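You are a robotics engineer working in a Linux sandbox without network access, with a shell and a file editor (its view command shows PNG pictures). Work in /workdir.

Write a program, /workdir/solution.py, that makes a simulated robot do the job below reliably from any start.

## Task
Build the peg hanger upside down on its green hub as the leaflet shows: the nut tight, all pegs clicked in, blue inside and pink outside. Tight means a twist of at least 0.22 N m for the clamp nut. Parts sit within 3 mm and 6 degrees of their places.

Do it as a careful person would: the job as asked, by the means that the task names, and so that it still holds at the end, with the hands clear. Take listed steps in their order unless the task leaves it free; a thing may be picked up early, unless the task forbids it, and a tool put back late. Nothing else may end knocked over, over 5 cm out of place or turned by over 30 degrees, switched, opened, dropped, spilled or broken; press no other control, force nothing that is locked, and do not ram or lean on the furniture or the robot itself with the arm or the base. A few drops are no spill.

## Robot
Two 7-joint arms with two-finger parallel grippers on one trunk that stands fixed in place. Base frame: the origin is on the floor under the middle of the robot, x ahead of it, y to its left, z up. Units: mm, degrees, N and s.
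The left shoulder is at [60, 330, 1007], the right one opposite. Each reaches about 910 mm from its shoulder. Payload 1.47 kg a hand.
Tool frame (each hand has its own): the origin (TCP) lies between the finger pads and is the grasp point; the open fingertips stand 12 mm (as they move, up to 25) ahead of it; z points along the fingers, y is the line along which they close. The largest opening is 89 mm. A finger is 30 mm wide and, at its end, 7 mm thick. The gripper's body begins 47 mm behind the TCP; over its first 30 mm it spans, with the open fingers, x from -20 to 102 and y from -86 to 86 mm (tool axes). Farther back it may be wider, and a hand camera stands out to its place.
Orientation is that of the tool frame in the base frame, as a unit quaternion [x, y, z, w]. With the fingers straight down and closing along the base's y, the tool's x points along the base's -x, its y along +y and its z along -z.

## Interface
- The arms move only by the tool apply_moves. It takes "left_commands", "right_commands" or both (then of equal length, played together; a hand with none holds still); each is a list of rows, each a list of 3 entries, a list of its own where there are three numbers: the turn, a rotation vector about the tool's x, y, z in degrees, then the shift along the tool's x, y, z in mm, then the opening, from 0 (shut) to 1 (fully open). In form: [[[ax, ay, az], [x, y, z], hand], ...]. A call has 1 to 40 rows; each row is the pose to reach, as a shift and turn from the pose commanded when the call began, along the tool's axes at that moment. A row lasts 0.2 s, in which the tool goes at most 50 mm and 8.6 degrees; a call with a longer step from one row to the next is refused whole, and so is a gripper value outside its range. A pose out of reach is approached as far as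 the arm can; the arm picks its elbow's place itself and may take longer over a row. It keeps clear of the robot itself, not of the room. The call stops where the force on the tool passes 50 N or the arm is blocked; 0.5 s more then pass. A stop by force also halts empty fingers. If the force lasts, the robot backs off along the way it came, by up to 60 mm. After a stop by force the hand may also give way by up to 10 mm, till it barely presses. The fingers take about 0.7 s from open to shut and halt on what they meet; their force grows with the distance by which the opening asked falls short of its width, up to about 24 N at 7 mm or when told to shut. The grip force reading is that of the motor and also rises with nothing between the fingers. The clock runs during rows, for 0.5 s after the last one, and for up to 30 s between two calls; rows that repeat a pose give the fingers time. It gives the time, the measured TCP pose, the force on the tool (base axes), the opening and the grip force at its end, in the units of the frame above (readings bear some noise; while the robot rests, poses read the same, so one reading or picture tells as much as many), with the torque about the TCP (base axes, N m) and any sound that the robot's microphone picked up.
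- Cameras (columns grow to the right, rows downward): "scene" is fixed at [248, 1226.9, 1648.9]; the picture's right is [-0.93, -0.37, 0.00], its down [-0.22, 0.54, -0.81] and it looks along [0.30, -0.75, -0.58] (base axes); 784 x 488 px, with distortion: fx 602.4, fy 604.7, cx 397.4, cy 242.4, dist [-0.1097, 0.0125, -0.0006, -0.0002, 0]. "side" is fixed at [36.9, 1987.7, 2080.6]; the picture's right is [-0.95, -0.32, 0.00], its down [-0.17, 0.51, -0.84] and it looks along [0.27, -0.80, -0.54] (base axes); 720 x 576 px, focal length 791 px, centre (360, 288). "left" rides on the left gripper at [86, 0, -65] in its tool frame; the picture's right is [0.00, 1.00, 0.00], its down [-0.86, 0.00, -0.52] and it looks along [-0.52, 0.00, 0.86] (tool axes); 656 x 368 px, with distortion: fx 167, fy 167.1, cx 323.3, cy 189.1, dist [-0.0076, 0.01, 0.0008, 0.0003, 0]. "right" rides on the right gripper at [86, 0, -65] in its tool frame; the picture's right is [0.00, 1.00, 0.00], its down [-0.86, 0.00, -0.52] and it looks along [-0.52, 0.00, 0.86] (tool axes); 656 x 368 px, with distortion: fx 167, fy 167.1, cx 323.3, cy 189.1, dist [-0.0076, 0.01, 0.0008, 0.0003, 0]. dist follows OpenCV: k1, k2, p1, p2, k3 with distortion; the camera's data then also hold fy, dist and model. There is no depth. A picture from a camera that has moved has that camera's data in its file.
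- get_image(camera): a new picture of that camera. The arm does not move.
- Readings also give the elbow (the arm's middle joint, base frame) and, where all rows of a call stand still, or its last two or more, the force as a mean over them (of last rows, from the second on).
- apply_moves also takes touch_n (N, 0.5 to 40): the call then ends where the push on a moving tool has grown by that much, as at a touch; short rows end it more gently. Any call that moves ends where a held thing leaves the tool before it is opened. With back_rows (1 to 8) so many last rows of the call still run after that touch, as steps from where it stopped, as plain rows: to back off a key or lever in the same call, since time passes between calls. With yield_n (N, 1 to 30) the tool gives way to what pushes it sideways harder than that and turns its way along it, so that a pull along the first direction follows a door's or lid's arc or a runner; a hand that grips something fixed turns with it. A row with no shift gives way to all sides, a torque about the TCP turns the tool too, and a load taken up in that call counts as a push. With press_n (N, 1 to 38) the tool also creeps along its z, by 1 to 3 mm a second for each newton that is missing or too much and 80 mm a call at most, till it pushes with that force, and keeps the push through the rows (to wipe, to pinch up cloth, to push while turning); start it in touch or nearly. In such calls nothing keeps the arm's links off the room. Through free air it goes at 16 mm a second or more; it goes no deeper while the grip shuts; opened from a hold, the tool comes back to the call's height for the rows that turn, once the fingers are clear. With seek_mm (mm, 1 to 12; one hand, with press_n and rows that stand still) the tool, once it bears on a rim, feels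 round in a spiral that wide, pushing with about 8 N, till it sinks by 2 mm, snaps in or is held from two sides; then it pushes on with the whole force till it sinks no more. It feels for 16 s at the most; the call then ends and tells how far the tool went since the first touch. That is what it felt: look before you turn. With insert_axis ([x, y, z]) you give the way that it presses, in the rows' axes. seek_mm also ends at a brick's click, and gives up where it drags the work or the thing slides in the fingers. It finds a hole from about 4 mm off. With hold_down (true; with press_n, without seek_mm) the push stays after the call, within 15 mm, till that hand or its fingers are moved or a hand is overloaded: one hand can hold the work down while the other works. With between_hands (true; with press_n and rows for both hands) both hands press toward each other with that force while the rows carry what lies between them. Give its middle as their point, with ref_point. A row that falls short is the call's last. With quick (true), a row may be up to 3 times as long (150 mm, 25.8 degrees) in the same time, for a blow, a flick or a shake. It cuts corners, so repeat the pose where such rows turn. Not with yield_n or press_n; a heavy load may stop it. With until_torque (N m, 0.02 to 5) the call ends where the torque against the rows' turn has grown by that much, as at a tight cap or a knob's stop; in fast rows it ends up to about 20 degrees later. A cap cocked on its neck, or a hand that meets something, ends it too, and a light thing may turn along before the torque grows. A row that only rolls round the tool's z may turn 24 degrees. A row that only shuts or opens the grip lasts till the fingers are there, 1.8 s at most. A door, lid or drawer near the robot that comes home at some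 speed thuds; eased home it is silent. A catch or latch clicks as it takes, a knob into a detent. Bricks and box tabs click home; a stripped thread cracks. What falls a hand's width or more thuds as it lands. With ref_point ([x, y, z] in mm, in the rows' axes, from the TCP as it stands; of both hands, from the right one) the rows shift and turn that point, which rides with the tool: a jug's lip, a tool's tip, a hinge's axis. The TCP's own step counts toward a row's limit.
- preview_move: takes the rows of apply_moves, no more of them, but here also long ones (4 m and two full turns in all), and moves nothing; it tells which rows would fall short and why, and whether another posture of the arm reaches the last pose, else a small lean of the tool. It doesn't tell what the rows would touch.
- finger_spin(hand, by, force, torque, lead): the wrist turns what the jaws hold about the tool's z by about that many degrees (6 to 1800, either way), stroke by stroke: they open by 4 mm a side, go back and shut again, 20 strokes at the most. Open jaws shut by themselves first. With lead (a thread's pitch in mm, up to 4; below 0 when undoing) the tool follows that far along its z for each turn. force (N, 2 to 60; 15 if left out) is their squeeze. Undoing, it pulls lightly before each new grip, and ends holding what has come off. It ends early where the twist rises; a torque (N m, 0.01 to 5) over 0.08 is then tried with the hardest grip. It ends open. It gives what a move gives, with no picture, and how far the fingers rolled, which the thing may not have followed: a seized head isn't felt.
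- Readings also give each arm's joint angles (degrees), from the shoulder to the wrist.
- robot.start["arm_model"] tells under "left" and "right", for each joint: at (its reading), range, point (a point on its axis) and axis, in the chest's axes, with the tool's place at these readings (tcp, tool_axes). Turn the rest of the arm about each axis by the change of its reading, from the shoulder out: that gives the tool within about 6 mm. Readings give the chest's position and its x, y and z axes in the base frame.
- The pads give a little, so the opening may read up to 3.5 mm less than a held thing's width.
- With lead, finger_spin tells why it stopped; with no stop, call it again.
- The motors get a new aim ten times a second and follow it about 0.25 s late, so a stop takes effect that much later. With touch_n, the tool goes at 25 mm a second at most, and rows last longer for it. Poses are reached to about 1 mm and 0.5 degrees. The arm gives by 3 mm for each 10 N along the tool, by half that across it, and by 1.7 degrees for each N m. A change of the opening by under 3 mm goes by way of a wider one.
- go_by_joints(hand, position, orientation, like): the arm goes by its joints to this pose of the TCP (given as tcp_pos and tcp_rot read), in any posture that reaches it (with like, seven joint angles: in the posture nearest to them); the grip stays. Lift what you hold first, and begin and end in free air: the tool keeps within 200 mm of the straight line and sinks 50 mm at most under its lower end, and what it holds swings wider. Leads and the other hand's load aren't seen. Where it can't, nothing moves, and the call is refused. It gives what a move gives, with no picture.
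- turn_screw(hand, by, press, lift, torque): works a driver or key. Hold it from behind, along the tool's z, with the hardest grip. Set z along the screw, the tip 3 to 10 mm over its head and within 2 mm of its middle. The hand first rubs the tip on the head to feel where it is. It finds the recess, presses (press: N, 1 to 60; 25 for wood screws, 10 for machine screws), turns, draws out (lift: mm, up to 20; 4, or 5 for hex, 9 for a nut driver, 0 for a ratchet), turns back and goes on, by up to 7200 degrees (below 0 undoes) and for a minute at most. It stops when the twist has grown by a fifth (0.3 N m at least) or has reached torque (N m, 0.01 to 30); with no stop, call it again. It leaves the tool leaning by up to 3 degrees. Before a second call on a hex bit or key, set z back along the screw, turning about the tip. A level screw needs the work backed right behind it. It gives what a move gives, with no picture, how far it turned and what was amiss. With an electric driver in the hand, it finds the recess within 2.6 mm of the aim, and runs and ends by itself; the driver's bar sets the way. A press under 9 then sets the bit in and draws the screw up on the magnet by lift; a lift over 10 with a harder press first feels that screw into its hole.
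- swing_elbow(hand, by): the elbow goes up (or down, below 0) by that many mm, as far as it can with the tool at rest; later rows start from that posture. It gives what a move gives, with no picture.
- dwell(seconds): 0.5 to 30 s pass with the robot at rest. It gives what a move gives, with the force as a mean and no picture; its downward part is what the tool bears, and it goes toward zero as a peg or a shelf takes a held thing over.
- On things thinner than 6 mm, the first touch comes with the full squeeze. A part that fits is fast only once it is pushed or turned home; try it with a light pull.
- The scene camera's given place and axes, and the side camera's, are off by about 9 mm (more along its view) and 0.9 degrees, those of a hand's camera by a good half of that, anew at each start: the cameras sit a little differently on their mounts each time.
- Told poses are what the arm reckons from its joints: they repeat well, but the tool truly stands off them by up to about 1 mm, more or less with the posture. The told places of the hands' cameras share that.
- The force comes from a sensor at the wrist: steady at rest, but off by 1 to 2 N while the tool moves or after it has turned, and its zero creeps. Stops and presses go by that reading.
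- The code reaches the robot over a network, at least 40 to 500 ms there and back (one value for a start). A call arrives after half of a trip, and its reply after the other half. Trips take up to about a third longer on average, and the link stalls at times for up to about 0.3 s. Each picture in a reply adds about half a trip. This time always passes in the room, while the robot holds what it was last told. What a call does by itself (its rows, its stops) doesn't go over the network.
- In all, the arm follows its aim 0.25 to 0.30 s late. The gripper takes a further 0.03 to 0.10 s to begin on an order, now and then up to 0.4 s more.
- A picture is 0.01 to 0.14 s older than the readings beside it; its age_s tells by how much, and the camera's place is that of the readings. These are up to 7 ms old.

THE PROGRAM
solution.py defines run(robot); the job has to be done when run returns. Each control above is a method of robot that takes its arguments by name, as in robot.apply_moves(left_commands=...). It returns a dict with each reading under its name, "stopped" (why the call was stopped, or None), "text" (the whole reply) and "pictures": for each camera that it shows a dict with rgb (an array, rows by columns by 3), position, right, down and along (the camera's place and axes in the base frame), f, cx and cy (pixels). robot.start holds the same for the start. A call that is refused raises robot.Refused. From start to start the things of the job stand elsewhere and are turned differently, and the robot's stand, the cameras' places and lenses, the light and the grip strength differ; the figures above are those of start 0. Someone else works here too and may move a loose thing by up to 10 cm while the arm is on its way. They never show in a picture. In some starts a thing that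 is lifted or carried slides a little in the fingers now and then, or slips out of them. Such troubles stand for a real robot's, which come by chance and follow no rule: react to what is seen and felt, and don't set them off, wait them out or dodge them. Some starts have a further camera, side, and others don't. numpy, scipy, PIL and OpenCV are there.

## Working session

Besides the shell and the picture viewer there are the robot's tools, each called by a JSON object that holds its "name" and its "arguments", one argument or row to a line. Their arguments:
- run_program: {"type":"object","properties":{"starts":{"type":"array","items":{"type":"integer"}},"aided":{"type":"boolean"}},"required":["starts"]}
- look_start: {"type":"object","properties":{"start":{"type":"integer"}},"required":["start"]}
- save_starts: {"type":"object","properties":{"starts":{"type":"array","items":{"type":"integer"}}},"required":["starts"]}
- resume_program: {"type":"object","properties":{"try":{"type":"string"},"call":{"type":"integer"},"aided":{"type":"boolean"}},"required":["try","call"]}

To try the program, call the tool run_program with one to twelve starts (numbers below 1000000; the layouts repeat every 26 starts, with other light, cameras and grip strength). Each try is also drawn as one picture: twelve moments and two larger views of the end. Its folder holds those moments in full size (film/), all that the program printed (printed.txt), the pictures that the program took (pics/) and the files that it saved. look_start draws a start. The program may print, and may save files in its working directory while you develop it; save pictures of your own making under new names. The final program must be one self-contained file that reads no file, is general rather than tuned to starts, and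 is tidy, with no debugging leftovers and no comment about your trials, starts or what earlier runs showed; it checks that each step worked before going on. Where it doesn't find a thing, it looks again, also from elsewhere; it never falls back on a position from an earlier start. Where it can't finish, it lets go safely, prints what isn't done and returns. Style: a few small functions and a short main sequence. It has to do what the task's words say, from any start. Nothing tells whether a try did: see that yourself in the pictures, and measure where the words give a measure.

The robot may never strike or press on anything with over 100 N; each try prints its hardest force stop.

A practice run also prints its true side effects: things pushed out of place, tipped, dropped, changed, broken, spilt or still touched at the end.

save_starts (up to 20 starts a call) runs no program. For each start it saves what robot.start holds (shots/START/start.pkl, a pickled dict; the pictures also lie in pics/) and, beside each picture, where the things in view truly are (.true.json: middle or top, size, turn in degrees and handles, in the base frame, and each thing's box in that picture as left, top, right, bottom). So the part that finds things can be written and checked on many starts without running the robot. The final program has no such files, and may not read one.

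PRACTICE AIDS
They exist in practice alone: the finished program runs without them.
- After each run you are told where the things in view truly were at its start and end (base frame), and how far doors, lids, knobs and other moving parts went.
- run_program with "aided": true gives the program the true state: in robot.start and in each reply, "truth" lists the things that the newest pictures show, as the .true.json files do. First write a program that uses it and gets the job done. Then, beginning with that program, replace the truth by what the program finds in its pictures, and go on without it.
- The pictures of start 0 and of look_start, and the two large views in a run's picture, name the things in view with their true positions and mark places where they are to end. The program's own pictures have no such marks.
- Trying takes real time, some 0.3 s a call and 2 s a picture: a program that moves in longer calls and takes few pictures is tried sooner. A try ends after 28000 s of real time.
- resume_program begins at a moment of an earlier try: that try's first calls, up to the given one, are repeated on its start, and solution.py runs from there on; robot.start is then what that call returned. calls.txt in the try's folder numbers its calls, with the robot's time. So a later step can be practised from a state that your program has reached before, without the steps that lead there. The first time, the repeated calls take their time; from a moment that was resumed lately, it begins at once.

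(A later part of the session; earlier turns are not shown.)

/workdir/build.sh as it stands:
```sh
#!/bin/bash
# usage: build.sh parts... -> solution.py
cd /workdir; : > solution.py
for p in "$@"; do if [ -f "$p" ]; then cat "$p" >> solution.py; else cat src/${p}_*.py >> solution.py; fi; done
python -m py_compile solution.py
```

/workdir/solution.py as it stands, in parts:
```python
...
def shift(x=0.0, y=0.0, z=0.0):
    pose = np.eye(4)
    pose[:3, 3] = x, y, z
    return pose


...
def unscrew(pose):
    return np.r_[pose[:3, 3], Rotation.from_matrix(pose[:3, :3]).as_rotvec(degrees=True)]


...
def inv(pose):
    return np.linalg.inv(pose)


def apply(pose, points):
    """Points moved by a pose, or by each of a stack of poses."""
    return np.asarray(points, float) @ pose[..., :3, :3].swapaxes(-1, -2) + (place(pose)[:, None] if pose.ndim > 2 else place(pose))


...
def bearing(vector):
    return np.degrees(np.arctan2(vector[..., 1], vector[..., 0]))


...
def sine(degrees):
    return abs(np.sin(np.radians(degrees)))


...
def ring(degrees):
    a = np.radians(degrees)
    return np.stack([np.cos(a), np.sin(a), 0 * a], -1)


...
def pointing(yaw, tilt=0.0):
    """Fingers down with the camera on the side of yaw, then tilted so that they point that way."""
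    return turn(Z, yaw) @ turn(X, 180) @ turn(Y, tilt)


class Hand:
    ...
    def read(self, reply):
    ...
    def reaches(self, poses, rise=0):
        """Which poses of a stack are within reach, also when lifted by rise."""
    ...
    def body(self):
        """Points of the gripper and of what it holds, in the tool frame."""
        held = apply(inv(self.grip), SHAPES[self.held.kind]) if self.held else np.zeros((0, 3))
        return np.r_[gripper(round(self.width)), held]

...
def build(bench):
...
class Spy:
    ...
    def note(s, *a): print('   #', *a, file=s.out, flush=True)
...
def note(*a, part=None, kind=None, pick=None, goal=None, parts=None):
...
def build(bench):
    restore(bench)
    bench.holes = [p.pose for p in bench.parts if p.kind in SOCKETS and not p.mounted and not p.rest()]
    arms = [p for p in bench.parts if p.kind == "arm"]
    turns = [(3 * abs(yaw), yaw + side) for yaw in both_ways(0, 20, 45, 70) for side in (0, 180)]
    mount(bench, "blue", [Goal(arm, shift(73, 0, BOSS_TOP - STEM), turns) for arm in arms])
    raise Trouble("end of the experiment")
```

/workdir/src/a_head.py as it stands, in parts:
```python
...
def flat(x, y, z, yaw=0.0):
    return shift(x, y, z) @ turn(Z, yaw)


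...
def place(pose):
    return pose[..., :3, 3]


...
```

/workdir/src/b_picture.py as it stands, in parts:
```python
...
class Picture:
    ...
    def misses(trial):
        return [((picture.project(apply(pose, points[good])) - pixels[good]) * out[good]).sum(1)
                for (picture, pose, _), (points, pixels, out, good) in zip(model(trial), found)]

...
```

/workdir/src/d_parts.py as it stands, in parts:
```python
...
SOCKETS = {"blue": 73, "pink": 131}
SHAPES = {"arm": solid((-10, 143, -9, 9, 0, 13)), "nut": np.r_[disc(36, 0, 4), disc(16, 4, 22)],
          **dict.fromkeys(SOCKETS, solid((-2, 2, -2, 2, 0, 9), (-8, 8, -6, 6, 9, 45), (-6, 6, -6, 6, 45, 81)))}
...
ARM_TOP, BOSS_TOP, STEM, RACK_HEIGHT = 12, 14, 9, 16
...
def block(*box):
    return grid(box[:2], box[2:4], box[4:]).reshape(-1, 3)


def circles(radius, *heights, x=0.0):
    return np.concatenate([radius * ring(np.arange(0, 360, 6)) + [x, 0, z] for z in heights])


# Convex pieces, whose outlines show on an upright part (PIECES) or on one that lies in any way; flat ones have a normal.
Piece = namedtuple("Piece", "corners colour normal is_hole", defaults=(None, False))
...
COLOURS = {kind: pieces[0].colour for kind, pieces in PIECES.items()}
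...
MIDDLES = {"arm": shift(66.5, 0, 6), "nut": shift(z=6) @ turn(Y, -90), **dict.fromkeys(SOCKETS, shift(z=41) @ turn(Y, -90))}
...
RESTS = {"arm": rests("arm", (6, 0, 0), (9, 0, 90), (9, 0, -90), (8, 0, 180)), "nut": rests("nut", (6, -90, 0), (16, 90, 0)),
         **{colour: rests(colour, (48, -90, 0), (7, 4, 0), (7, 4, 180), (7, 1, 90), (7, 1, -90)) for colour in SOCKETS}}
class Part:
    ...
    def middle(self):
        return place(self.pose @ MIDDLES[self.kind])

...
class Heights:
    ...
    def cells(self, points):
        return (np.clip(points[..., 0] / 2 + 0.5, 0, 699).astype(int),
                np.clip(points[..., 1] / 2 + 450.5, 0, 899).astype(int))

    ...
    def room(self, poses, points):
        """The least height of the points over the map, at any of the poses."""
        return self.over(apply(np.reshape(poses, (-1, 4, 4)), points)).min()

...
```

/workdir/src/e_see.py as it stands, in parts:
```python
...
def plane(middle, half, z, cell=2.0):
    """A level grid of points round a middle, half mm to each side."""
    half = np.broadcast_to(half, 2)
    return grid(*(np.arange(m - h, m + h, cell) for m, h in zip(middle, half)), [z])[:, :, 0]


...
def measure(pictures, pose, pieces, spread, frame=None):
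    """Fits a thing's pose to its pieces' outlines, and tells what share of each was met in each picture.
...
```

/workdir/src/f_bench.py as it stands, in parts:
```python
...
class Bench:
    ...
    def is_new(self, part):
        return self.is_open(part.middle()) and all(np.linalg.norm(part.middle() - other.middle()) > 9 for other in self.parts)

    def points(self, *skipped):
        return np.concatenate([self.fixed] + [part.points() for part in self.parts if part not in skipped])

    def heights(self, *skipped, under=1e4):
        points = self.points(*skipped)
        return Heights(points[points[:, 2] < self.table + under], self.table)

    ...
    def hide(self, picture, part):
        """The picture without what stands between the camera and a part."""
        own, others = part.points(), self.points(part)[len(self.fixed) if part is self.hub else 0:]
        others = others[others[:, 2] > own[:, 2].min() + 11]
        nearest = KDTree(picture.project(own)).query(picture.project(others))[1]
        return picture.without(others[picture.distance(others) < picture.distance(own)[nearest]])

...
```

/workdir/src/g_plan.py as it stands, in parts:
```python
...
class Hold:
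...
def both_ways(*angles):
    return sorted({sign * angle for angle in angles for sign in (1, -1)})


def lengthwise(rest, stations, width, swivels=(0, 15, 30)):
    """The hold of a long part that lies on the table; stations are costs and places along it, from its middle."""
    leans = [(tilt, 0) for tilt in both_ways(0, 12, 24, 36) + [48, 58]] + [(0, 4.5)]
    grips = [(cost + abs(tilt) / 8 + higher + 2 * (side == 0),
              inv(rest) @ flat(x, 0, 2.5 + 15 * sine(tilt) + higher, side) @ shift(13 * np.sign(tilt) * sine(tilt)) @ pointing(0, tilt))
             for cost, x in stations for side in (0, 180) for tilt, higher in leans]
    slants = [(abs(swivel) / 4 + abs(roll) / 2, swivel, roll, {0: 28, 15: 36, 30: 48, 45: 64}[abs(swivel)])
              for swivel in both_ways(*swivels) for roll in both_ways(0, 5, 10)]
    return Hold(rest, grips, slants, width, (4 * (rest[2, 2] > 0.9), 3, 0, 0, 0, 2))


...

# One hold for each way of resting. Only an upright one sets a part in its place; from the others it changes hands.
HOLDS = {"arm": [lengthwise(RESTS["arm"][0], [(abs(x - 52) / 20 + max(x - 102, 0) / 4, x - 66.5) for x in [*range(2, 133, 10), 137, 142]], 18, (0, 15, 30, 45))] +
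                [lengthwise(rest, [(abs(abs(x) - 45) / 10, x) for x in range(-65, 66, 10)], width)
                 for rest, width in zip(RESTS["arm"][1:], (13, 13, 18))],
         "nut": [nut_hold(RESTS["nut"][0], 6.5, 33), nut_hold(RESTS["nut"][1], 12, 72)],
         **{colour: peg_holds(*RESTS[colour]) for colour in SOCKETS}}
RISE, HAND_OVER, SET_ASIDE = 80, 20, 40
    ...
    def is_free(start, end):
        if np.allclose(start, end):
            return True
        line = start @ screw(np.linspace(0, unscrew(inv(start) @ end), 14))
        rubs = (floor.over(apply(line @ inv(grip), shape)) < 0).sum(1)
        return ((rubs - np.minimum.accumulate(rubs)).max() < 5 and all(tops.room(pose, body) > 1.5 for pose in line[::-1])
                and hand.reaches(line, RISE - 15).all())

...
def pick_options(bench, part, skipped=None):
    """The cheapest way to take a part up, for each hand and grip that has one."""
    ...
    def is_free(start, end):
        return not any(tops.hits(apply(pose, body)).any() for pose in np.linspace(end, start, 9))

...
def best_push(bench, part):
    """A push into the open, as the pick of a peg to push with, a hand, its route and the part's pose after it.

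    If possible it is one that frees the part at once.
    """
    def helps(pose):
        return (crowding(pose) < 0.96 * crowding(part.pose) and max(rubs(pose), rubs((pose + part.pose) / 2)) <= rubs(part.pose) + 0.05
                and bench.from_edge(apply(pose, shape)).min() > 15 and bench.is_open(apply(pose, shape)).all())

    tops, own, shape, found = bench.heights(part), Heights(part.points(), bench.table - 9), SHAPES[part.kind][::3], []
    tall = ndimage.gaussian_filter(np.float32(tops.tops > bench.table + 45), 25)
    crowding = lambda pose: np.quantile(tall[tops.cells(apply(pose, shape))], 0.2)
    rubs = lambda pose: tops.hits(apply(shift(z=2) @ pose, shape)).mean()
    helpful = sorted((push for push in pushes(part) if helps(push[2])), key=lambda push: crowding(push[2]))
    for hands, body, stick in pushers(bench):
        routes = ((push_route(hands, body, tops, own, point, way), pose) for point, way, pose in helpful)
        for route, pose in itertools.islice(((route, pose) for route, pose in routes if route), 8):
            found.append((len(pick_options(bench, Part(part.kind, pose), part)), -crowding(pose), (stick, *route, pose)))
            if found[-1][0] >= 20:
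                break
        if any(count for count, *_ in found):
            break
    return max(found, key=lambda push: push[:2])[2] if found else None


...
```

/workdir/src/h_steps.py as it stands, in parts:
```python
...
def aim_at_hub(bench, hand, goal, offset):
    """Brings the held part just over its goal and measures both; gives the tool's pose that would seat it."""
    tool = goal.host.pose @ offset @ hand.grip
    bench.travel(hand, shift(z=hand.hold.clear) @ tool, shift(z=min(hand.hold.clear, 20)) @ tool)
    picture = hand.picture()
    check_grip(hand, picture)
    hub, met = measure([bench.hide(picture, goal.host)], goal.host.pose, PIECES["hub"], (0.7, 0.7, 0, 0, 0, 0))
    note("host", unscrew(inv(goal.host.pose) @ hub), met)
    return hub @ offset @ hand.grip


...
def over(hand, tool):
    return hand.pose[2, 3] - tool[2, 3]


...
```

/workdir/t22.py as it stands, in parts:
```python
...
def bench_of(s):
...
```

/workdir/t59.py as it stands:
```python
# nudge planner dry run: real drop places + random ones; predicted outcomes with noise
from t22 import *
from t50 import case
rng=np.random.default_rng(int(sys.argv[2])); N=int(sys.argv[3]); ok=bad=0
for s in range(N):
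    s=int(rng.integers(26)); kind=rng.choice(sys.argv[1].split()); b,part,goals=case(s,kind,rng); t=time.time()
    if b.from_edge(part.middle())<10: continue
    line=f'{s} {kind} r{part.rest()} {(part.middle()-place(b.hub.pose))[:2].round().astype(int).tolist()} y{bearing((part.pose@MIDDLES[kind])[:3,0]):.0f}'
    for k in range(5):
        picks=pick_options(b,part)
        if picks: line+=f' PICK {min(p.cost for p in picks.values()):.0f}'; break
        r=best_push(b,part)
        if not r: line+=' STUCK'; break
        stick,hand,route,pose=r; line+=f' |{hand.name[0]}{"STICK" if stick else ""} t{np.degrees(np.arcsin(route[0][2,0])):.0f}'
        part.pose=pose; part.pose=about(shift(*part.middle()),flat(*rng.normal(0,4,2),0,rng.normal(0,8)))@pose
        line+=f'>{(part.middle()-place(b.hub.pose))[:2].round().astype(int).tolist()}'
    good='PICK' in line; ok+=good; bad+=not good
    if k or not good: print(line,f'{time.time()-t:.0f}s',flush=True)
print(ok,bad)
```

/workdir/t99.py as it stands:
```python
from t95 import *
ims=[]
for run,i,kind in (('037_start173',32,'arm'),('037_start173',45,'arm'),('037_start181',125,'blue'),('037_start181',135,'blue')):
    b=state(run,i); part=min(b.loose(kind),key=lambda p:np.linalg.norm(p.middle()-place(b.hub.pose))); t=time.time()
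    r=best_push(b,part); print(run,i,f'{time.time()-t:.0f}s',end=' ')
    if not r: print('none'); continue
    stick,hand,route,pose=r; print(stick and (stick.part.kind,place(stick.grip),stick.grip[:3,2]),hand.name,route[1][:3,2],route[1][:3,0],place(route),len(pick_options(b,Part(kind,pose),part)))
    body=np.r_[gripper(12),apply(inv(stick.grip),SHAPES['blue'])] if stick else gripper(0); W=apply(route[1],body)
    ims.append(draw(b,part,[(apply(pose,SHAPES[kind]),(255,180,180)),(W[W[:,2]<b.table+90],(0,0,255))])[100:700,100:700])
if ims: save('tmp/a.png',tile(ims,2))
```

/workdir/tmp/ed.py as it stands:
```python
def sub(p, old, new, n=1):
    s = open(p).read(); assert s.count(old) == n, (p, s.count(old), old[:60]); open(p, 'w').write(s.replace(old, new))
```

```bash
cd /workdir; grep -h "# last look \(blue\|pink\)" runs/03[567]_*/trace.txt | sed 's/.*\] \[\([0-9.]*\)\] False.*/\1/' | grep -v last | sort -n | awk '{a[int($1*10)]++} END{for(k=0;k<=10;k++) printf "%d:%d ",k,a[k]; print ""}'
for r in 035_start115 035_start118 036_start131 036_start136 037_start167 037_start179; do echo $r; grep -A6 "# last look \(blue\|pink\) .* \[0\.[0-4][0-9]*\] False" runs/$r/trace.txt | cut -c1-130 | head -9; done; grep -h TROUBLE runs/03[567]_*/trace.txt | sort | uniq -c
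```

```text
0:1 1:1 2:5 3:13 4:22 5:50 6:68 7:74 8:63 9:49 10:0 
035_start115
   # last look blue [-0.08, -0.75, 0.0, 0.0, 0.0, -0.0] [0.26] False 
411 950.7 apply l 17r {'touch_n': 5} [581.6, -285.7, 781.6] F [-0.2, -0.1, -0.2] w 25.7  
412 952.0 apply l 1r  [581.7, -285.1, 782.4] F [0.3, 1.1, -0.2] w 12.1  
413 954.9 apply l 10r  [580.9, -285.4, 860.9] F [-0.2, -0.1, 0.0] w 12.1  
414 957.0 apply l 1r  [580.9, -285.0, 890.1] F [0.1, 0.0, 0.2] w 12.1  
415 958.6 go_by l   [794.4, 2.1, 888.7] F [0.0, 0.2, -0.7] w 12.1  
416 960.5 apply l 1r  [792.9, -3.6, 880.7] F [0.3, 0.2, -0.3] w 12.1  
035_start118
   # last look blue [0.06, -0.65, 0.0, 0.0, 0.0, 0.0] [0.4] False 
432 878.4 apply r 16r {'touch_n': 5} [531.2, -334.2, 782.0] F [0.4, -0.2, -0.2] w 25.6  
433 879.5 apply r 1r  [531.1, -334.2, 781.8] F [0.1, -0.3, -0.1] w 11.9  
434 882.2 apply r 10r  [531.7, -334.2, 861.2] F [-0.2, -0.2, -0.5] w 11.9  
435 883.5 apply r 2r  [531.7, -334.3, 890.6] F [-0.1, -0.3, -0.8] w 11.9  
436 885.6 go_by r   [632.4, -262.2, 891.0] F [0.3, -0.7, -0.4] w 11.9  
437 887.5 go_by r   [709.6, -165.1, 890.6] F [1.4, -2.5, -1.0] w 11.9  
--
   # last look pink [0.21, 0.42, 0.0, 0.0, 0.0, -0.0] [0.34] False 
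036_start131
   # last look blue [-0.01, 0.92, 0.0, 0.0, 0.0, 0.0] [0.27] False 
365 829.4 apply l 17r {'touch_n': 5} [530.9, -235.0, 781.4] F [0.2, -0.4, 0.5] w 25.5  
366 830.6 apply l 1r  [531.0, -235.1, 781.7] F [0.2, -0.1, 0.0] w 19.2  
367 831.9 apply l 1r  [531.0, -235.1, 781.7] F [0.2, -0.1, 0.0] w 28.8  
   # TROUBLE the fingers didn't get hold of the blue peg
368 834.4 apply l 3r  [530.5, -235.1, 855.8] F [0.3, 0.3, -0.1] w 28.8  
369 836.6 go_by l   [608.3, -111.0, 885.9] F [0.3, -0.5, -0.1] w 28.8  
036_start136
   # last look blue [0.37, -0.17, 0.0, 0.0, -0.0, 0.0] [0.26] False 
532 975.7 apply r 17r {'touch_n': 5} [540.8, -344.5, 781.8] F [0.0, 0.2, -0.1] w 28.8  
533 976.8 apply r 1r  [540.8, -344.5, 781.9] F [-0.1, 0.2, 0.3] w 12.4  
534 979.6 apply r 11r  [545.7, -345.5, 860.5] F [0.0, -0.1, -0.6] w 12.4  
535 980.8 apply r 2r  [546.0, -345.5, 890.2] F [0.1, 0.1, -0.2] w 12.4  
536 982.5 go_by r   [403.5, -63.6, 890.4] F [0.2, 0.0, -0.2] w 12.0 ['JOINTS [-5.0, -0.0, 5.0, 0.0, 0.0, -0.0, -0.0]'] 
537 983.3 apply r 1r  [404.8, -65.3, 879.1] F [0.7, 0.3, 0.0] w 12.0  
--
   # last look pink [0.11, -1.23, 0.0, 0.0, 0.0, 0.0] [0.43] False 
037_start167
   # last look blue [-0.07, 0.06, 0.0, 0.0, 0.0, -0.0] [0.36] False 
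464 1115.6 apply r 17r {'touch_n': 5} [582.2, -284.5, 789.3] F [0.1, -0.2, 0.3] w 25.5  
465 1116.8 apply r 1r  [582.2, -284.4, 789.5] F [0.1, -0.3, 0.0] w 19.5  
466 1118.0 apply r 1r  [582.2, -284.4, 789.5] F [0.3, -0.4, 0.0] w 28.8  
   # TROUBLE the fingers didn't get hold of the blue peg
467 1119.3 apply r 2r  [581.5, -284.8, 834.2] F [0.1, -0.5, 0.1] w 28.8  
468 1121.4 go_by r   [589.0, -269.0, 853.0] F [-0.2, 0.4, 0.1] w 28.8  
037_start179
   # last look pink [-0.63, 0.42, 0.0, 0.0, 0.0, -0.0] [0.43] False 
533 1035.3 apply r 16r {'touch_n': 5} [580.1, -294.3, 789.7] F [0.0, 0.0, 0.3] w 25.5  
534 1036.4 apply r 1r  [579.9, -294.3, 789.5] F [-0.2, -0.2, 0.2] w 12.2  
535 1039.2 apply r 11r  [578.9, -294.5, 869.1] F [-0.2, -0.1, 0.2] w 0.0  
   # TROUBLE a part slipped out of the fingers
536 1040.2 apply r 3r  [579.1, -294.5, 869.3] F [0.2, -0.2, 0.1] w 0.0 ['stopped in row 1 (right hand): the held thing left the to
537 1041.4 go_by r   [545.1, -129.6, 943.9] F [0.4, -0.8, -0.2] w 0.0 ['JOINTS [-7.0, 0.0, 8.0, -0.0, 6.0, 0.0, -5.0]'] 
--
   # last look pink [0.1, 0.1, 0.0, 0.0, 0.0, -0.0] [0.35] False 
      2    # TROUBLE a hanger arm isn't in its place
     11    # TROUBLE a part slipped out of the fingers
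      8    # TROUBLE no blue peg is found within reach
      8    # TROUBLE no hanger arm is found within reach
      3    # TROUBLE the fingers didn't get hold of the blue peg
      2    # TROUBLE the fingers didn't get hold of the hanger arm
      2    # TROUBLE the fingers didn't get hold of the pink peg
      2    # TROUBLE the fingers met something on their way down
      2    # TROUBLE the hanger arm doesn't go into its place
```

```bash
cd /workdir; export OMP_NUM_THREADS=1; python - <<'E'
import sys; sys.path.insert(0,'tmp')
from ed import sub
sub('src/g_plan.py','tall = ndimage.gaussian_filter(np.float32(tops.tops > bench.table + 45), 25)','tall = ndimage.gaussian_filter(np.minimum(tops.tops - bench.table, 60), 25)')
E
(timeout 420 nice python t59.py "blue pink" 7 200 > tmp/mc7.txt 2>&1 &)
cat src/b_picture.py; cat > t100.py <<'E'
from t22 import *
b=bench_of(8); rng=np.random.default_rng(0)
for n,(dx,dy,yaw,rest) in enumerate([(-6,-248,-177,3),(-6,-250,3,1),(40,-250,0,2),(-146,-315,90,1),(-30,-382,0,1)]):
  for left in (0,3):
    b=bench_of(8); pegs=[p for p in b.parts if p.kind in SOCKETS]; part=pegs[-1]; b.parts=[part]+pegs[2:2+left]
    c=place(b.hub.pose); pose=flat(c[0]+dx,c[1]+dy,720,yaw)@RESTS['pink'][rest]; part.pose=pose; line=f'{dx,dy,yaw,rest} left {left}'; t=time.time()
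    for k in range(4):
        picks=pick_options(b,part)
        if picks: line+=' PICK'; break
        r=best_push(b,part)
        if not r: line+=' STUCK'; break
        part.pose=r[3]; line+=f' |{bool(r[0])}>{(part.middle()-c)[:2].round()}'
    print(line,f'{time.time()-t:.0f}s',flush=True)
E
timeout 300 python t100.py
```

```text
# ---------------------------------------------------------------- pictures

TABLE_BROWN, LEEWAY, FAR = np.array([79, 61, 48.5]), 5, 1e4
CONTRAST = {"green": (-1, 1, 0), "wood": (0.8, 0.8, -1), "white": (0, 0, 1), "blue": (-1, 0, 1), "pink": (0.6, -1.2, 0.9)}


class Picture:
    """A white-balanced picture of a hand's camera; black stands for what it doesn't show."""

    def __init__(self, data, hand):
        axes = np.array([data["right"], data["down"], data["along"]], float).T
        self.told = shift(*data["position"])
        self.told[:3, :3] = Rotation.from_matrix(axes).as_matrix()
        self.hand, self.pose = hand, self.told @ screw(hand.mount)
        self.focal = np.array([data["f"], data.get("fy", data["f"])])
        self.centre = np.array([data["cx"], data["cy"]])
        self.lens = np.array(data.get("dist", np.zeros(5)), float)
        self.raw, self.balance = np.asarray(data["rgb"], np.uint8), np.float32(hand.balance)
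        body = gripper(round(hand.width))
        self.fingers, self.brim = apply(hand.pose, body[body[:, 2] > -46]), apply(hand.pose, (30, 0, -47))

    def distance(self, points):
        return np.linalg.norm(points - place(self.pose), axis=-1)

    def project(self, points):
        local = (points - place(self.pose)) @ self.pose[:3, :3]
        depth = np.maximum(local[..., 2], 1e-3)
        x, y = np.clip(local[..., 0] / depth, -3, 3), np.clip(local[..., 1] / depth, -3, 3)
        k1, k2, p1, p2, k3 = self.lens
        r2 = np.minimum(x * x + y * y, 6)
        gain = 1 + r2 * (k1 + r2 * (k2 + r2 * k3))
        bent = [x * gain + 2 * p1 * x * y + p2 * (r2 + 2 * x * x),
                y * gain + 2 * p2 * x * y + p1 * (r2 + 2 * y * y)]
        return np.stack(bent, -1) * self.focal + self.centre

    def colours(self, pixels):
        rows = pixels.reshape(-1, pixels.shape[-2], 2).astype(np.float32)
        found = [cv2.remap(np.float32(self.raw), part, None, cv2.INTER_CUBIC) for part in np.array_split(rows, len(rows) // 30000 + 1)]
        return np.maximum(np.concatenate(found), 0).reshape(pixels.shape[:-1] + (3,)) * self.balance

    def sample(self, points):
        return self.colours(self.project(points))

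    def depths(self, points, radius=3.6):
        """For each pixel the distance to the nearest of the balls round the points, in steps of 4 mm up to FAR."""
        image, pixels = np.full(self.raw.shape[:2], 255, np.uint8), self.project(points).round().astype(int)
        seen, distances = ((pixels >= 0) & (pixels < image.shape[::-1])).all(1), self.distance(points)
        stretch = 1 + (((pixels - self.centre) / self.focal) ** 2).sum(1)
        sizes = np.clip(radius * self.focal[0] * stretch / distances, 2, 2.5 * radius).round()
        for size in np.unique(sizes[seen]):
            dots, chosen = np.full_like(image, 255), seen & (sizes == size)
            np.minimum.at(dots, tuple(pixels[chosen].T[::-1]), np.uint8(np.minimum(distances[chosen] / 4, 254)))
            image = np.minimum(image, cv2.erode(dots, round_kernel(size)))
        return np.where(image < 255, 4 * np.float32(image), FAR)

    def covered(self, points, radius=3.6):
        return self.depths(points, radius) < FAR

    def blacked(self, mask):
        other = copy.copy(self)
        other.raw = self.raw * ~mask[..., None]
        return other

    def without(self, points=()):
        """A copy that is black where the gripper or these points stand in the way."""
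        mask = self.covered(np.r_[np.reshape(points, (-1, 3)), self.fingers])
        mask[int(self.project(self.brim)[1]):] = True
        return self.blacked(mask)


def round_kernel(radius):
    return cv2.getStructuringElement(cv2.MORPH_ELLIPSE, (2 * int(radius) + 1,) * 2)


def ramp(value, low, high):
    return np.clip((value - low) / (high - low), 0, 1)


def share(colour, rgb):
    """How well, from 0 to 1, each pixel fits a named colour."""
    red, green, blue = np.moveaxis(np.log(rgb + 6), -1, 0)
    u, v, light = green - red, blue - green, rgb.max(-1)
    if colour == "green":
        return ramp(u, 0.1, 0.25) * ramp(v, -0.08, -0.18) * ramp(light, 25, 40)
    if colour == "blue":
        return ramp(u + v, 0.08, 0.25) * ramp(v, 0, 0.08) * ramp(u, -0.04, 0.04) * ramp(light, 20, 35)
    if colour == "pink":
        return ramp(u, -0.25, -0.4) * ramp(v, -0.06, 0.06) * ramp(light, 30, 50)
    if colour == "wood":
        return ramp(u, -0.05, -0.15) * ramp(v, -0.22, -0.32) * ramp(rgb[..., 1], 66, 82)
    if colour == "table":
        return ramp(u, -0.06, -0.12) * ramp(v, 0.04, -0.01) * ramp(rgb[..., 1], 140, 120)
    return ramp(rgb.min(-1), 60, 88) * ramp(np.hypot(u, v + 0.04), 0.22, 0.13)


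def votes(colour, rgb):
    """For each pixel a vote, from -1 for the table to 1 for the colour, and its weight."""
    miss = share("table", rgb)
    hit = share(colour, rgb) * (1 - miss)
    return np.stack([hit - miss, np.maximum(hit + miss, np.float32(0.3) * (rgb.max(-1) > 1))], -1)


def find_edges(picture, pose, piece, reach):
    """Looks within reach mm of a convex piece's outline for the places where its colour ends.

    Gives the outline's points in the piece's frame, the pixels of the edges, the outline's normals
    in the picture, and which of the points have an edge.
    """
    corners, colour, normal, is_hole = piece
    pixels = picture.project(apply(pose, corners))
    hull = cv2.convexHull(pixels.astype(np.float32), returnPoints=False)[:, 0]
    hull = np.r_[hull, hull[0]]
    sides = np.diff(pixels[hull], axis=0)
    run = np.r_[0, np.cumsum(np.linalg.norm(sides, axis=1) + 1e-6)]
    count = int(np.clip(run[-1] / 3, 16, 90))
    at = (np.arange(count) + 0.5) * run[-1] / count
    points = np.stack([np.interp(at, run, values) for values in corners[hull].T], 1)
    out = (sides / np.diff(run)[:, None])[np.searchsorted(run, at) - 1, ::-1] * [1, -1] * (-1 if is_hole else 1)
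    pixels = picture.project(apply(pose, points))
    span = np.clip(reach * picture.focal[0] / picture.distance(apply(pose, points)), 1.2, 14)
    steps = np.arange(-span.max() - 3, span.max() + 3, 0.25)
    rgb = picture.colours(pixels[:, None] + out[:, None] * steps[:, None])
    drop = -ndimage.gaussian_filter1d(rgb @ CONTRAST["white" if is_hole else colour], 3, order=1) * 4
    rows, best = np.arange(count), np.where(abs(steps) <= span[:, None], drop, -1e9).argmax(1)
    before, peak, after = (drop[rows, best + k] for k in (-1, 0, 1))
    offset = steps[best] + 0.125 * (before - after) / np.minimum(before - 2 * peak + after, -1e-6)
    inside, outside = rgb[rows, best - 9], rgb[rows, best + 9]
    good = (peak > 4) & (peak >= np.maximum(before, after)) & (share(colour, inside) > 0.4) & (outside.max(1) > 0.5)
    if colour != "white" and not is_hole:
        good &= (share(colour, outside) < 0.6) & (np.ptp(outside, axis=1) > 0.12 * outside.max(1))
    if normal is not None:
        good &= (place(picture.pose) - apply(pose, points)) @ pose[:3, :3] @ normal > 0.35 * picture.distance(apply(pose, points))
    return points, pixels + out * offset[:, None], out, good


def fit(model, spread, reaches):
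    """Fits numbers, each expected within its spread of zero and never beyond LEEWAY times that, to edges.

    model(numbers) yields (picture, pose, piece). Gives the numbers and, for each piece, the share
    of its outline that lies on an edge in the end.
    """
    def misses(trial):
        return [((picture.project(apply(pose, points[good])) - pixels[good]) * out[good]).sum(1)
                for (picture, pose, _), (points, pixels, out, good) in zip(model(trial), found)]

    spread, units = np.array(spread, float), np.zeros(len(spread))
    for reach in reaches:
        found = [find_edges(*outline, reach) for outline in model(spread * units)]
        units = units + least_squares(lambda step: np.concatenate(misses(spread * (units + step)) + [0.5 * (units + step)]), 0 * units,
                                      bounds=(np.minimum(-LEEWAY - units, -0.01), np.maximum(LEEWAY - units, 0.01)),
                                      loss="soft_l1" if reach > 2 else "cauchy", f_scale=0.4, max_nfev=25).x
    return spread * units, np.array([(abs(miss) < 0.8).sum() / len(edges[0]) for miss, edges in zip(misses(spread * units), found)])
(-6, -248, -177, 3) left 0 |False>[  64. -244.] |False>[ 134. -241.] PICK 13s
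(-6, -248, -177, 3) left 3 |True>[  64. -244.] |False>[ 134. -241.] PICK 39s
(-6, -250, 3, 1) left 0 STUCK 8s
(-6, -250, 3, 1) left 3 STUCK 35s
(40, -250, 0, 2) left 0 |False>[ 110. -250.] PICK 4s
(40, -250, 0, 2) left 3 |False>[ 110. -250.] PICK 4s
(-146, -315, 90, 1) left 0 |False>[-146. -385.] PICK 3s
(-146, -315, 90, 1) left 3 |False>[-146. -385.] PICK 3s
(-30, -382, 0, 1) left 0 |False>[-100. -382.] |False>[-140. -382.] PICK 26s
(-30, -382, 0, 1) left 3 |False>[-100. -382.] |False>[-140. -382.] PICK 70s
```

```bash
cd /workdir; cat > final.sh <<'E'
#!/bin/bash
cd /workdir; ./build.sh a b c d e e2 f g h && grep -v '^\s*note(' solution.py > tmp/final.py && mv tmp/final.py solution.py && python -m py_compile solution.py && wc -l solution.py
E
chmod +x final.sh; ./final.sh; awk 'length>125{print FILENAME":"FNR": "length": "$0}' src/*.py | grep -v ': *note(' | cut -c1-230; python - <<'E'
import ast,collections
t=ast.parse(open('solution.py').read()); use=collections.Counter()
for n in ast.walk(t):
    if isinstance(n,ast.Name) and isinstance(n.ctx,ast.Load): use[n.id]+=1
    if isinstance(n,ast.Attribute) and isinstance(n.ctx,ast.Load): use[n.attr]+=1
defs=set()
for n in ast.walk(t):
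    if isinstance(n,(ast.FunctionDef,ast.ClassDef)): defs.add(n.name)
    if isinstance(n,ast.Name) and isinstance(n.ctx,ast.Store): defs.add(n.id)
    if isinstance(n,ast.Attribute) and isinstance(n.ctx,ast.Store): defs.add(n.attr)
    if isinstance(n,(ast.Import,ast.ImportFrom)): defs|={a.asname or a.name for a in n.names}
print('unused',[d for d in defs if not use[d]])
import builtins
args={a.arg for n in ast.walk(t) if isinstance(n,ast.arguments) for a in n.args+n.kwonlyargs+[x for x in (n.vararg,n.kwarg) if x]}|{n.name for n in ast.walk(t) if isinstance(n,ast.ExceptHandler)}
print('undefined',{n.id for n in ast.walk(t) if isinstance(n,ast.Name) and n.id not in defs|args and not hasattr(builtins,n.id)})
for f in ast.walk(t):
    if isinstance(f,ast.FunctionDef):
        loads={n.id for n in ast.walk(f) if isinstance(n,ast.Name) and isinstance(n.ctx,ast.Load)}
        st={n.id for n in ast.walk(f) if isinstance(n,ast.Name) and isinstance(n.ctx,ast.Store)}|{a.arg for a in f.args.args}
        if st-loads-{'_','self'}: print(f.name,st-loads-{'_','self'})
E
cat tmp/mc7.txt
```

```text
1604 solution.py
src/a_head.py:64: 132:     return np.asarray(points, float) @ pose[..., :3, :3].swapaxes(-1, -2) + (place(pose)[:, None] if pose.ndim > 2 else place(pose))
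src/b_picture.py:40: 135:         found = [cv2.remap(np.float32(self.raw), part, None, cv2.INTER_CUBIC) for part in np.array_split(rows, len(rows) // 30000 + 1)]
src/b_picture.py:134: 130:         good &= (place(picture.pose) - apply(pose, points)) @ pose[:3, :3] @ normal > 0.35 * picture.distance(apply(pose, points))
src/b_picture.py:151: 135:         units = units + least_squares(lambda step: np.concatenate(misses(spread * (units + step)) + [0.5 * (units + step)]), 0 * units,
src/b_picture.py:154: 132:     return spread * units, np.array([(abs(miss) < 0.8).sum() / len(edges[0]) for miss, edges in zip(misses(spread * units), found)])
src/c_hand.py:103: 133:                 stopped = self.read(self.robot.go_by_joints(hand=self.name, position=place(poses[-1]).tolist(), like=joints.tolist(),
src/c_hand.py:104: 132:                                                             orientation=Rotation.from_matrix(poses[-1, :3, :3]).as_quat().tolist()))
src/d_parts.py:56: 144: PIECES = {"hub": [Piece(circles(46, -4.3, 0), "green")] + [Piece(apply(spoke, block(80, 175, -14, 14, -17, -6.3)), "wood") for spoke in SPOKES],
src/d_parts.py:57: 129:           "arm": [Piece(block(-10, 143, -9, 9, ARM_TOP, ARM_TOP), "white", Z), Piece(circles(4.35, ARM_TOP), "white", Z, True)] +
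src/d_parts.py:61: 137:           **{colour: [Piece(np.r_[circles(6.7, STEM, 12), block(-8.5, 8.5, -6, 6, 23, 23), block(-3.5, 3.5, -6, 6, 80.3, 80.3)], colour)]
src/d_parts.py:63: 151: SOLIDS = {"arm": [Piece(block(-10, 143, -9, 9, 0, ARM_TOP), "white")] + [Piece(circles(8, ARM_TOP, BOSS_TOP, x=x), "white") for x in SOCKETS.values()],
src/d_parts.py:110: 129:         self.table, self.tops, self.bottoms = table, np.full((700, 900), table, np.float32), np.full((700, 900), 1e4, np.float32)
src/d_parts.py:128: 147:         return (self.over(points) < 1.5) & (np.maximum(points[..., 2] + 4 - self.bottoms[self.cells(points)], self.table + 1 - points[..., 2]) > 0)
src/e2_stray.py:4: 131:     """At each point, from -1 where the pictures look through it at the table to 1 where all show the colour; known points hide."""
src/e2_stray.py:15: 128:     """The part that best fills a carved grid, low down and with nothing round it, by rounds of random trials; and its score."""
src/e2_stray.py:16: 142:     random, shape, low, cell = np.random.default_rng(0), apply(inv(MIDDLES[kind]), SHAPES[kind]), points[0, 0, 0], np.ptp(points[:2, 0, 0, 0])
src/e2_stray.py:20: 131:     middles = screw(np.c_[random.choice(points.reshape(-1, 3), 8000, p=weights / weights.sum()), random.normal(0, 180, (8000, 3))])
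src/e2_stray.py:23: 136:         cover, spill = (ndimage.map_coordinates(filled, (apply(middles, sample) - low).T / cell, order=1).mean(0) for sample in samples)
src/e2_stray.py:31: 151:     """Fits a part that may lie in any way from each way round, and lays it level if it nearly is; gives 0 if it isn't there, else how well it fits."""
src/e_see.py:52: 126:     """Finds the hub and a camera's error on its mount together, from views all round; also tells how much outline was met."""
src/e_see.py:91: 134:     """Measures from each of several first guesses in the pictures that show most; gives the best, and how well each piece was met."""
src/e_see.py:121: 127:         scores.append(match(image, (along < 76) & (across < 8), (along < 88) & (across < 24) & ((along > 79) | (across > 16))))
src/e_see.py:150: 131:     poses = find_pegs(pictures, points, kind) if kind in SOCKETS else (find_arms if kind == "arm" else find_nuts)(pictures, points)
src/f_bench.py:43: 126:         return self.is_open(part.middle()) and all(np.linalg.norm(part.middle() - other.middle()) > 9 for other in self.parts)
src/f_bench.py:82: 128:         for more, back in sorted(itertools.product(range(-20, 50, 5), range(0, 150, 30)), key=lambda way: abs(way[0]) + way[1]):
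src/f_bench.py:126: 136:         alike = np.concatenate([self.tall] + [part.points() for part in self.parts + [self.hub] if COLOURS[part.kind] == COLOURS[kind]])
src/f_bench.py:133: 129:         """Finds a part that may lie in any way from close by, and adds it to the known ones; the new views join the pictures."""
src/f_bench.py:139: 138:         upright = find_upright([picture.without(self.fixed) for picture in close], plane(guess.middle()[:2], 200, self.table), guess.kind)
src/f_bench.py:141: 137:         merits = [measure_stray([self.hide(picture, part) for picture in close], part, self.table) * self.is_new(part) for part in tried]
src/f_bench.py:176: 130:             self.parts = mounted + [part for kind in COUNTS if len([part for part in mounted if part.kind == kind]) < COUNTS[kind]
src/f_bench.py:183: 127:                 self.fixed = np.r_[self.fixed, solid((-24, 24, -24, 24, 0, RACK_HEIGHT)) + [*place(part.pose)[:2], self.table]]
src/g_plan.py:35: 136:               inv(rest) @ flat(x, 0, 2.5 + 15 * sine(tilt) + higher, side) @ shift(13 * np.sign(tilt) * sine(tilt)) @ pointing(0, tilt))
src/g_plan.py:58: 162: HOLDS = {"arm": [lengthwise(RESTS["arm"][0], [(abs(x - 52) / 20 + max(x - 102, 0) / 4, x - 66.5) for x in [*range(2, 133, 10), 137, 142]], 18, (0, 15, 30, 45))] +
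src/g_plan.py:73: 131:     """The hand's route from just over a pick to free air; a part under the jig is drawn out, if need be first along its length."""
src/g_plan.py:94: 134:     hold, tops, floor, found = HOLDS[part.kind][part.rest()], bench.heights(part, skipped), bench.heights(part, skipped, under=45), {}
src/g_plan.py:106: 127:                 swept = about(shift(*place(part.pose @ hold.frames[i])), turn(up, np.linspace(0, 0.9 * swivel, 7))) @ part.pose
src/g_plan.py:111: 131:                 found[hand, i] = Pick(cost + hold.costs[i], hand, part, hold, hold.grips[i], opening, np.array([picks[i], *route]))
src/g_plan.py:133: 148:     ways, takers = [(pick.cost + SET_ASIDE * (1 + stalls), pick, None) for pick in picks.values()], {hand: way for (hand, _), way in places.items()}
src/g_plan.py:136: 135:             ways += [(pick.cost + HAND_OVER, pick, way[1]) for hand, way in takers.items() if hand is not pick.hand and pick.cost < 30]
src/g_plan.py:150: 133:     i, j = min(pairs, key=lambda pair: apart(parts[pair[0]].pose @ MIDDLES[name], bench.hub.pose) if name == "arm" else -costs[pair])
src/g_plan.py:157: 142:     for station, heading, length in itertools.product(both_ways(0, 0.6 * half, 0.95 * half), range(0, 360, 90 if half else 30), (20, 40, 70)):
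src/g_plan.py:158: 136:         point, way = apply(middle, station * X) + (1 if part.kind == "arm" else -4) * Z, length * ring(bearing(middle[:3, 0]) + heading)
src/g_plan.py:177: 130:         for back, hand in itertools.product((30, 60, 100, 150) if is_free(start, shift(*way + 6 * ahead) @ start) else (), hands):
src/g_plan.py:179: 134:             if min(tops.room(route[0], body), own.room(route[0], body)) > 3 and is_free(*route[:2]) and hand.reaches(route, 40).all():
src/g_plan.py:184: 126:     """What there is to push with, as hands, their body and a pick: the shut fingers, or a peg that sticks far out of them."""
src/g_plan.py:186: 131:     picks = [pick for kind in SOCKETS for peg in bench.loose(kind) if not peg.rest() for pick in pick_options(bench, peg).values()]
src/g_plan.py:187: 130:     for hand, pick in {pick.hand: pick for pick in sorted(picks, key=lambda pick: inv(pick.grip)[2, 3] - pick.cost / 10)}.items():
src/g_plan.py:197: 135:         return (crowding(pose) < 0.96 * crowding(part.pose) and max(rubs(pose), rubs((pose + part.pose) / 2)) <= rubs(part.pose) + 0.05
src/g_plan.py:283: 146:         if taker is not giver and all((others.query(apply(tool, body), distance_upper_bound=30)[0] > 4.5 - 0.08 * np.minimum(body[:, 2], 0)).all()
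src/h_steps.py:30: 132:     seen, met = best_fit(pictures, guesses, (SOLIDS if part.rest() else PIECES)[part.kind], hold.spread, part.pose @ inv(hold.rest))
src/h_steps.py:81: 128:     """Passes the held part to the other hand, if that can take it upright; gives the hand that has it and the goal's offset."""
src/h_steps.py:173: 130:             hand.move(shift(*place(tool) + max(way, 1) * Z - place(hand.pose)) @ hand.pose, opening=hand.width, step=2, touch_n=3)
src/h_steps.py:233: 130:     if not is_there(part, met) or seen[2, 3] > part.pose[2, 3] + 3.5 or apart(seen, part.pose) > (4 if part.kind == "arm" else 9):
src/h_steps.py:399: 128:         skewed = [(arm, pin) for arm, pin in pairs if sits(bench, arm, pictures) and arm.off(bench.hub.pose @ pin.offset) > 2.5]
src/h_steps.py:426: 131:         missing = {name: count - sum(part.mounted and part.kind == name for part in bench.parts) for name, count in COUNTS.items()}
src/h_steps.py:427: 132:         print(f"Stopped: {trouble}. Not fitted:", ", ".join(f"{count} x {NAMES[name]}" for name, count in missing.items() if count))
unused ['__init__', 'sums', '_']
undefined set()
carve {'sums'}
aim_at_hub {'met'}
look_closer {'pictures'}
25 pink r2 [-59, 55] y-116 |rSTICK t63>[-41, 86] PICK 16 34s
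1 blue r3 [62, 13] y52 STUCK 26s
5 pink r4 [-103, -43] y86 |r t63>[-170, -38] PICK 3 2s
2 blue r3 [-56, -34] y71 |rSTICK t45>[-67, -36] |rSTICK t63>[-100, -13] PICK 3 55s
14 pink r4 [115, -14] y77 |rSTICK t30>[118, 28] PICK 40 34s
16 pink r1 [-21, 66] y-57 |l t63>[-13, 75] |l t-30>[-21, 77] PICK 15 27s
2 pink r4 [108, -9] y-88 |l t63>[108, -51] PICK 37 9s
24 pink r3 [1, 82] y-24 |l t55>[2, 122] PICK 9 15s
```

```bash
cd /workdir; export OMP_NUM_THREADS=1; mkdir -p old/v3f; cp src/*.py old/v3f/; python - <<'E'
import sys; sys.path.insert(0,'tmp')
from ed import sub
D,B,S,F,G,H='src/d_parts.py','src/b_picture.py','src/e2_stray.py','src/f_bench.py','src/g_plan.py','src/h_steps.py'
sub(B,'''        found = [cv2.remap(np.float32(self.raw), part, None, cv2.INTER_CUBIC) for part in np.array_split(rows, len(rows) // 30000 + 1)]
''','''        found = [cv2.remap(np.float32(self.raw), part, None, cv2.INTER_CUBIC)
                 for part in np.array_split(rows, len(rows) // 30000 + 1)]
''')
sub(B,'''        units = units + least_squares(lambda step: np.concatenate(misses(spread * (units + step)) + [0.5 * (units + step)]), 0 * units,
                                      bounds=(''','''        units = units + least_squares(lambda step: np.concatenate(misses(spread * (units + step)) + [0.5 * (units + step)]),
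                                      0 * units, bounds=(''')
sub(D,'''"green")] + [Piece(apply(spoke,''','''"green")] +
                 [Piece(apply(spoke,''')
sub(D,'''          **{colour: [Piece(np.r_[circles(6.7, STEM, 12), block(-8.5, 8.5, -6, 6, 23, 23), block(-3.5, 3.5, -6, 6, 80.3, 80.3)], colour)]
             for colour in SOCKETS}}''','''          **{colour: [Piece(PEG_CORNERS, colour)] for colour in SOCKETS}}''')
sub(D,'''# Convex pieces, whose''','''PEG_CORNERS = np.r_[circles(6.7, STEM, 12), block(-8.5, 8.5, -6, 6, 23, 23), block(-3.5, 3.5, -6, 6, 80.3, 80.3)]

# Convex pieces, whose''')
sub(D,'''"white")] + [Piece(circles(8,''','''"white")] +
                 [Piece(circles(8,''')
sub(D,'''        return (self.over(points) < 1.5) & (np.maximum(points[..., 2] + 4 - self.bottoms[self.cells(points)], self.table + 1 - points[..., 2]) > 0)''',
'''        height = points[..., 2]
        return (self.over(points) < 1.5) & ((height + 4 > self.bottoms[self.cells(points)]) | (height < self.table + 1))''')
sub(S,'''    random, shape, low, cell = np.random.default_rng(0), apply(inv(MIDDLES[kind]), SHAPES[kind]), points[0, 0, 0], np.ptp(points[:2, 0, 0, 0])
''','''    random, shape = np.random.default_rng(0), apply(inv(MIDDLES[kind]), SHAPES[kind])
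    low, cell = points[0, 0, 0], np.ptp(points[:2, 0, 0, 0])
''')
sub(S,'''order=1).mean(0) for sample in samples)''','''order=1).mean(0)
                        for sample in samples)''')
sub(S,'''    """Fits a part that may lie in any way from each way round, and lays it level if it nearly is; gives 0 if it isn't there, else how well it fits."""
''','''    """Fits a part that may lie in any way from each way round, and lays it level if it nearly is.

    Gives 0 if it isn't there, else how well it fits.
    """
''')
sub(F,'''[self.tall] + [part.points() for part in self.parts + [self.hub] if COLOURS''','''[self.tall] + [part.points() for part in self.parts + [self.hub]
                                              if COLOURS''')
sub(F,'''for picture in close], plane(guess.middle()''','''for picture in close],
                               plane(guess.middle()''')
sub(F,'''* self.is_new(part) for part in tried]''','''* self.is_new(part)
                  for part in tried]''')
sub(G,'''    grips = [(cost + abs(tilt) / 8 + higher + 2 * (side == 0),
              inv(rest) @ flat(x, 0, 2.5 + 15 * sine(tilt) + higher, side) @ shift(13 * np.sign(tilt) * sine(tilt)) @ pointing(0, tilt))
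''','''    grips = [(cost + abs(tilt) / 8 + higher + 2 * (side == 0),
              inv(rest) @ flat(x, 0, 2.5 + 15 * sine(tilt) + higher, side)
              @ shift(13 * np.sign(tilt) * sine(tilt)) @ pointing(0, tilt))
''')
sub(G,'''# One hold for each way''','''ARM_STATIONS = [(abs(x - 52) / 20 + max(x - 102, 0) / 4, x - 66.5) for x in [*range(2, 133, 10), 137, 142]]

# One hold for each way''')
sub(G,'''[lengthwise(RESTS["arm"][0], [(abs(x - 52) / 20 + max(x - 102, 0) / 4, x - 66.5) for x in [*range(2, 133, 10), 137, 142]], 18,''','''[lengthwise(RESTS["arm"][0], ARM_STATIONS, 18,''')
sub(G,'''    hold, tops, floor, found = HOLDS[part.kind][part.rest()], bench.heights(part, skipped), bench.heights(part, skipped, under=45), {}
''','''    hold, found = HOLDS[part.kind][part.rest()], {}
    tops, floor = bench.heights(part, skipped), bench.heights(part, skipped, under=45)
''')
sub(G,'''    ways, takers = [(pick.cost + SET_ASIDE * (1 + stalls), pick, None) for pick in picks.values()], {hand: way for (hand, _), way in places.items()}
''','''    ways = [(pick.cost + SET_ASIDE * (1 + stalls), pick, None) for pick in picks.values()]
    takers = {hand: way for (hand, _), way in places.items()}
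''')
sub(G,'''way[1]) for hand, way in takers.items() if hand''','''way[1])
                     for hand, way in takers.items() if hand''')
sub(G,'''    for station, heading, length in itertools.product(both_ways(0, 0.6 * half, 0.95 * half), range(0, 360, 90 if half else 30), (20, 40, 70)):
        point, way = apply(middle, station * X) + (1 if part.kind == "arm" else -4) * Z, length * ring(bearing(middle[:3, 0]) + heading)
''','''    stations, headings = both_ways(0, 0.6 * half, 0.95 * half), range(0, 360, 90 if half else 30)
    for station, heading, length in itertools.product(stations, headings, (20, 40, 70)):
        point = apply(middle, station * X) + (1 if part.kind == "arm" else -4) * Z
        way = length * ring(bearing(middle[:3, 0]) + heading)
''')
sub(G,'''            if min(tops.room(route[0], body), own.room(route[0], body)) > 3 and is_free(*route[:2]) and hand.reaches(route, 40).all():
''','''            room = min(tops.room(route[0], body), own.room(route[0], body))
            if room > 3 and is_free(*route[:2]) and hand.reaches(route, 40).all():
''')
sub(G,'''        return (crowding(pose) < 0.96 * crowding(part.pose) and max(''','''        return (crowding(pose) < 0.96 * crowding(part.pose)
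                and max(''')
sub(G,'''        if taker is not giver and all((others.query(apply(tool, body), distance_upper_bound=30)[0] > 4.5 - 0.08 * np.minimum(body[:, 2], 0)).all()
                                      for tool in descent):
''','''        gaps = (others.query(apply(tool, body), distance_upper_bound=30)[0] for tool in descent)
        if taker is not giver and all((gap > 4.5 - 0.08 * np.minimum(body[:, 2], 0)).all() for gap in gaps):
''')
sub(H,'''    hub, met = measure([bench.hide(picture, goal.host)]''','''    hub, _ = measure([bench.hide(picture, goal.host)]''')
sub(H,'''    note("host", unscrew(inv(goal.host.pose) @ hub), met)
''','')
sub('src/e_see.py','''    """Measures from each of several first guesses in the pictures that show most; gives the best, and how well each piece was met."""''','''    """Measures from several first guesses in the pictures that show most; gives the best, and how well each piece was met."""''')
E
./final.sh; awk 'length>133' solution.py | wc -l; grep -n -i "note\b\|spy\|trial\|start [0-9]\|run 0\|pickle\|open(" solution.py | cut -c1-170; timeout 200 python t22.py 3 17; timeout 100 python t99.py | cut -c1-120;  timeout 120 python t50.py "blue arm" 1 6
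```

```text
1627 solution.py
0
234:    def misses(trial):
236:                for (picture, pose, _), (points, pixels, out, good) in zip(model(trial), found)]
690:    """The part that best fills a carved grid, low down and with nothing round it, by rounds of random trials; and its score."""
765:    def is_open(self, points):
771:        return self.is_open(part.middle()) and all(np.linalg.norm(part.middle() - other.middle()) > 9 for other in self.parts)
857:        top, room = top[self.is_open(top) & (self.from_edge(top) > 8)], points + np.arange(0, 160, cell)[:, None] * Z
859:        return search(np.where(self.is_open(points), carve(pictures, room, COLOURS[kind], self.points()), -1), room, kind)
905:                                    for part in find_upright(clear, points, kind) if self.is_open(part.middle())]
1121:                and bench.from_edge(apply(pose, shape)).min() > 15 and bench.is_open(apply(pose, shape)).all())
3 [442.  50.] | l52r5x20 l72 r52 l52 l55t12 | l6 | l54 l54 r54 l54 r54 | l54 l54 l54 r54 r54 18s
17 [592.   0.] | l62 l52 l52 l52 l52 | r12t20>[-120. -180.] l6 | r54t8 r54t8 r54 r54 r54 | r54t16 r54t16 r54 r54 r54 17s
0 blue rest1 [-65. -72.] g1 NOPICK 2s
Traceback (most recent call last):
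  File "/workdir/t50.py", line 37, in <module>
    m=k.route[0]@inv(k.grip); line+=f' => {desc(k)[:7]} at {place(k.route[0]).round()} z {k.route[0][:3,2].round(1)} {(m@h.grip)[:3,2].round(1)}'
                                           ~~~~^^^
  File "/workdir/t22.py", line 27, in desc
    d=unscrew(pick.route[0]@inv(pick.part.pose@g))[3:]; ex=apart(pick.route[2],pick.route[3]); dr=apart(pick.route[1],pick.route[2])
                                                                               ~~~~~~~~~~^^^
IndexError: index 3 is out of bounds for axis 0 with size 3
```

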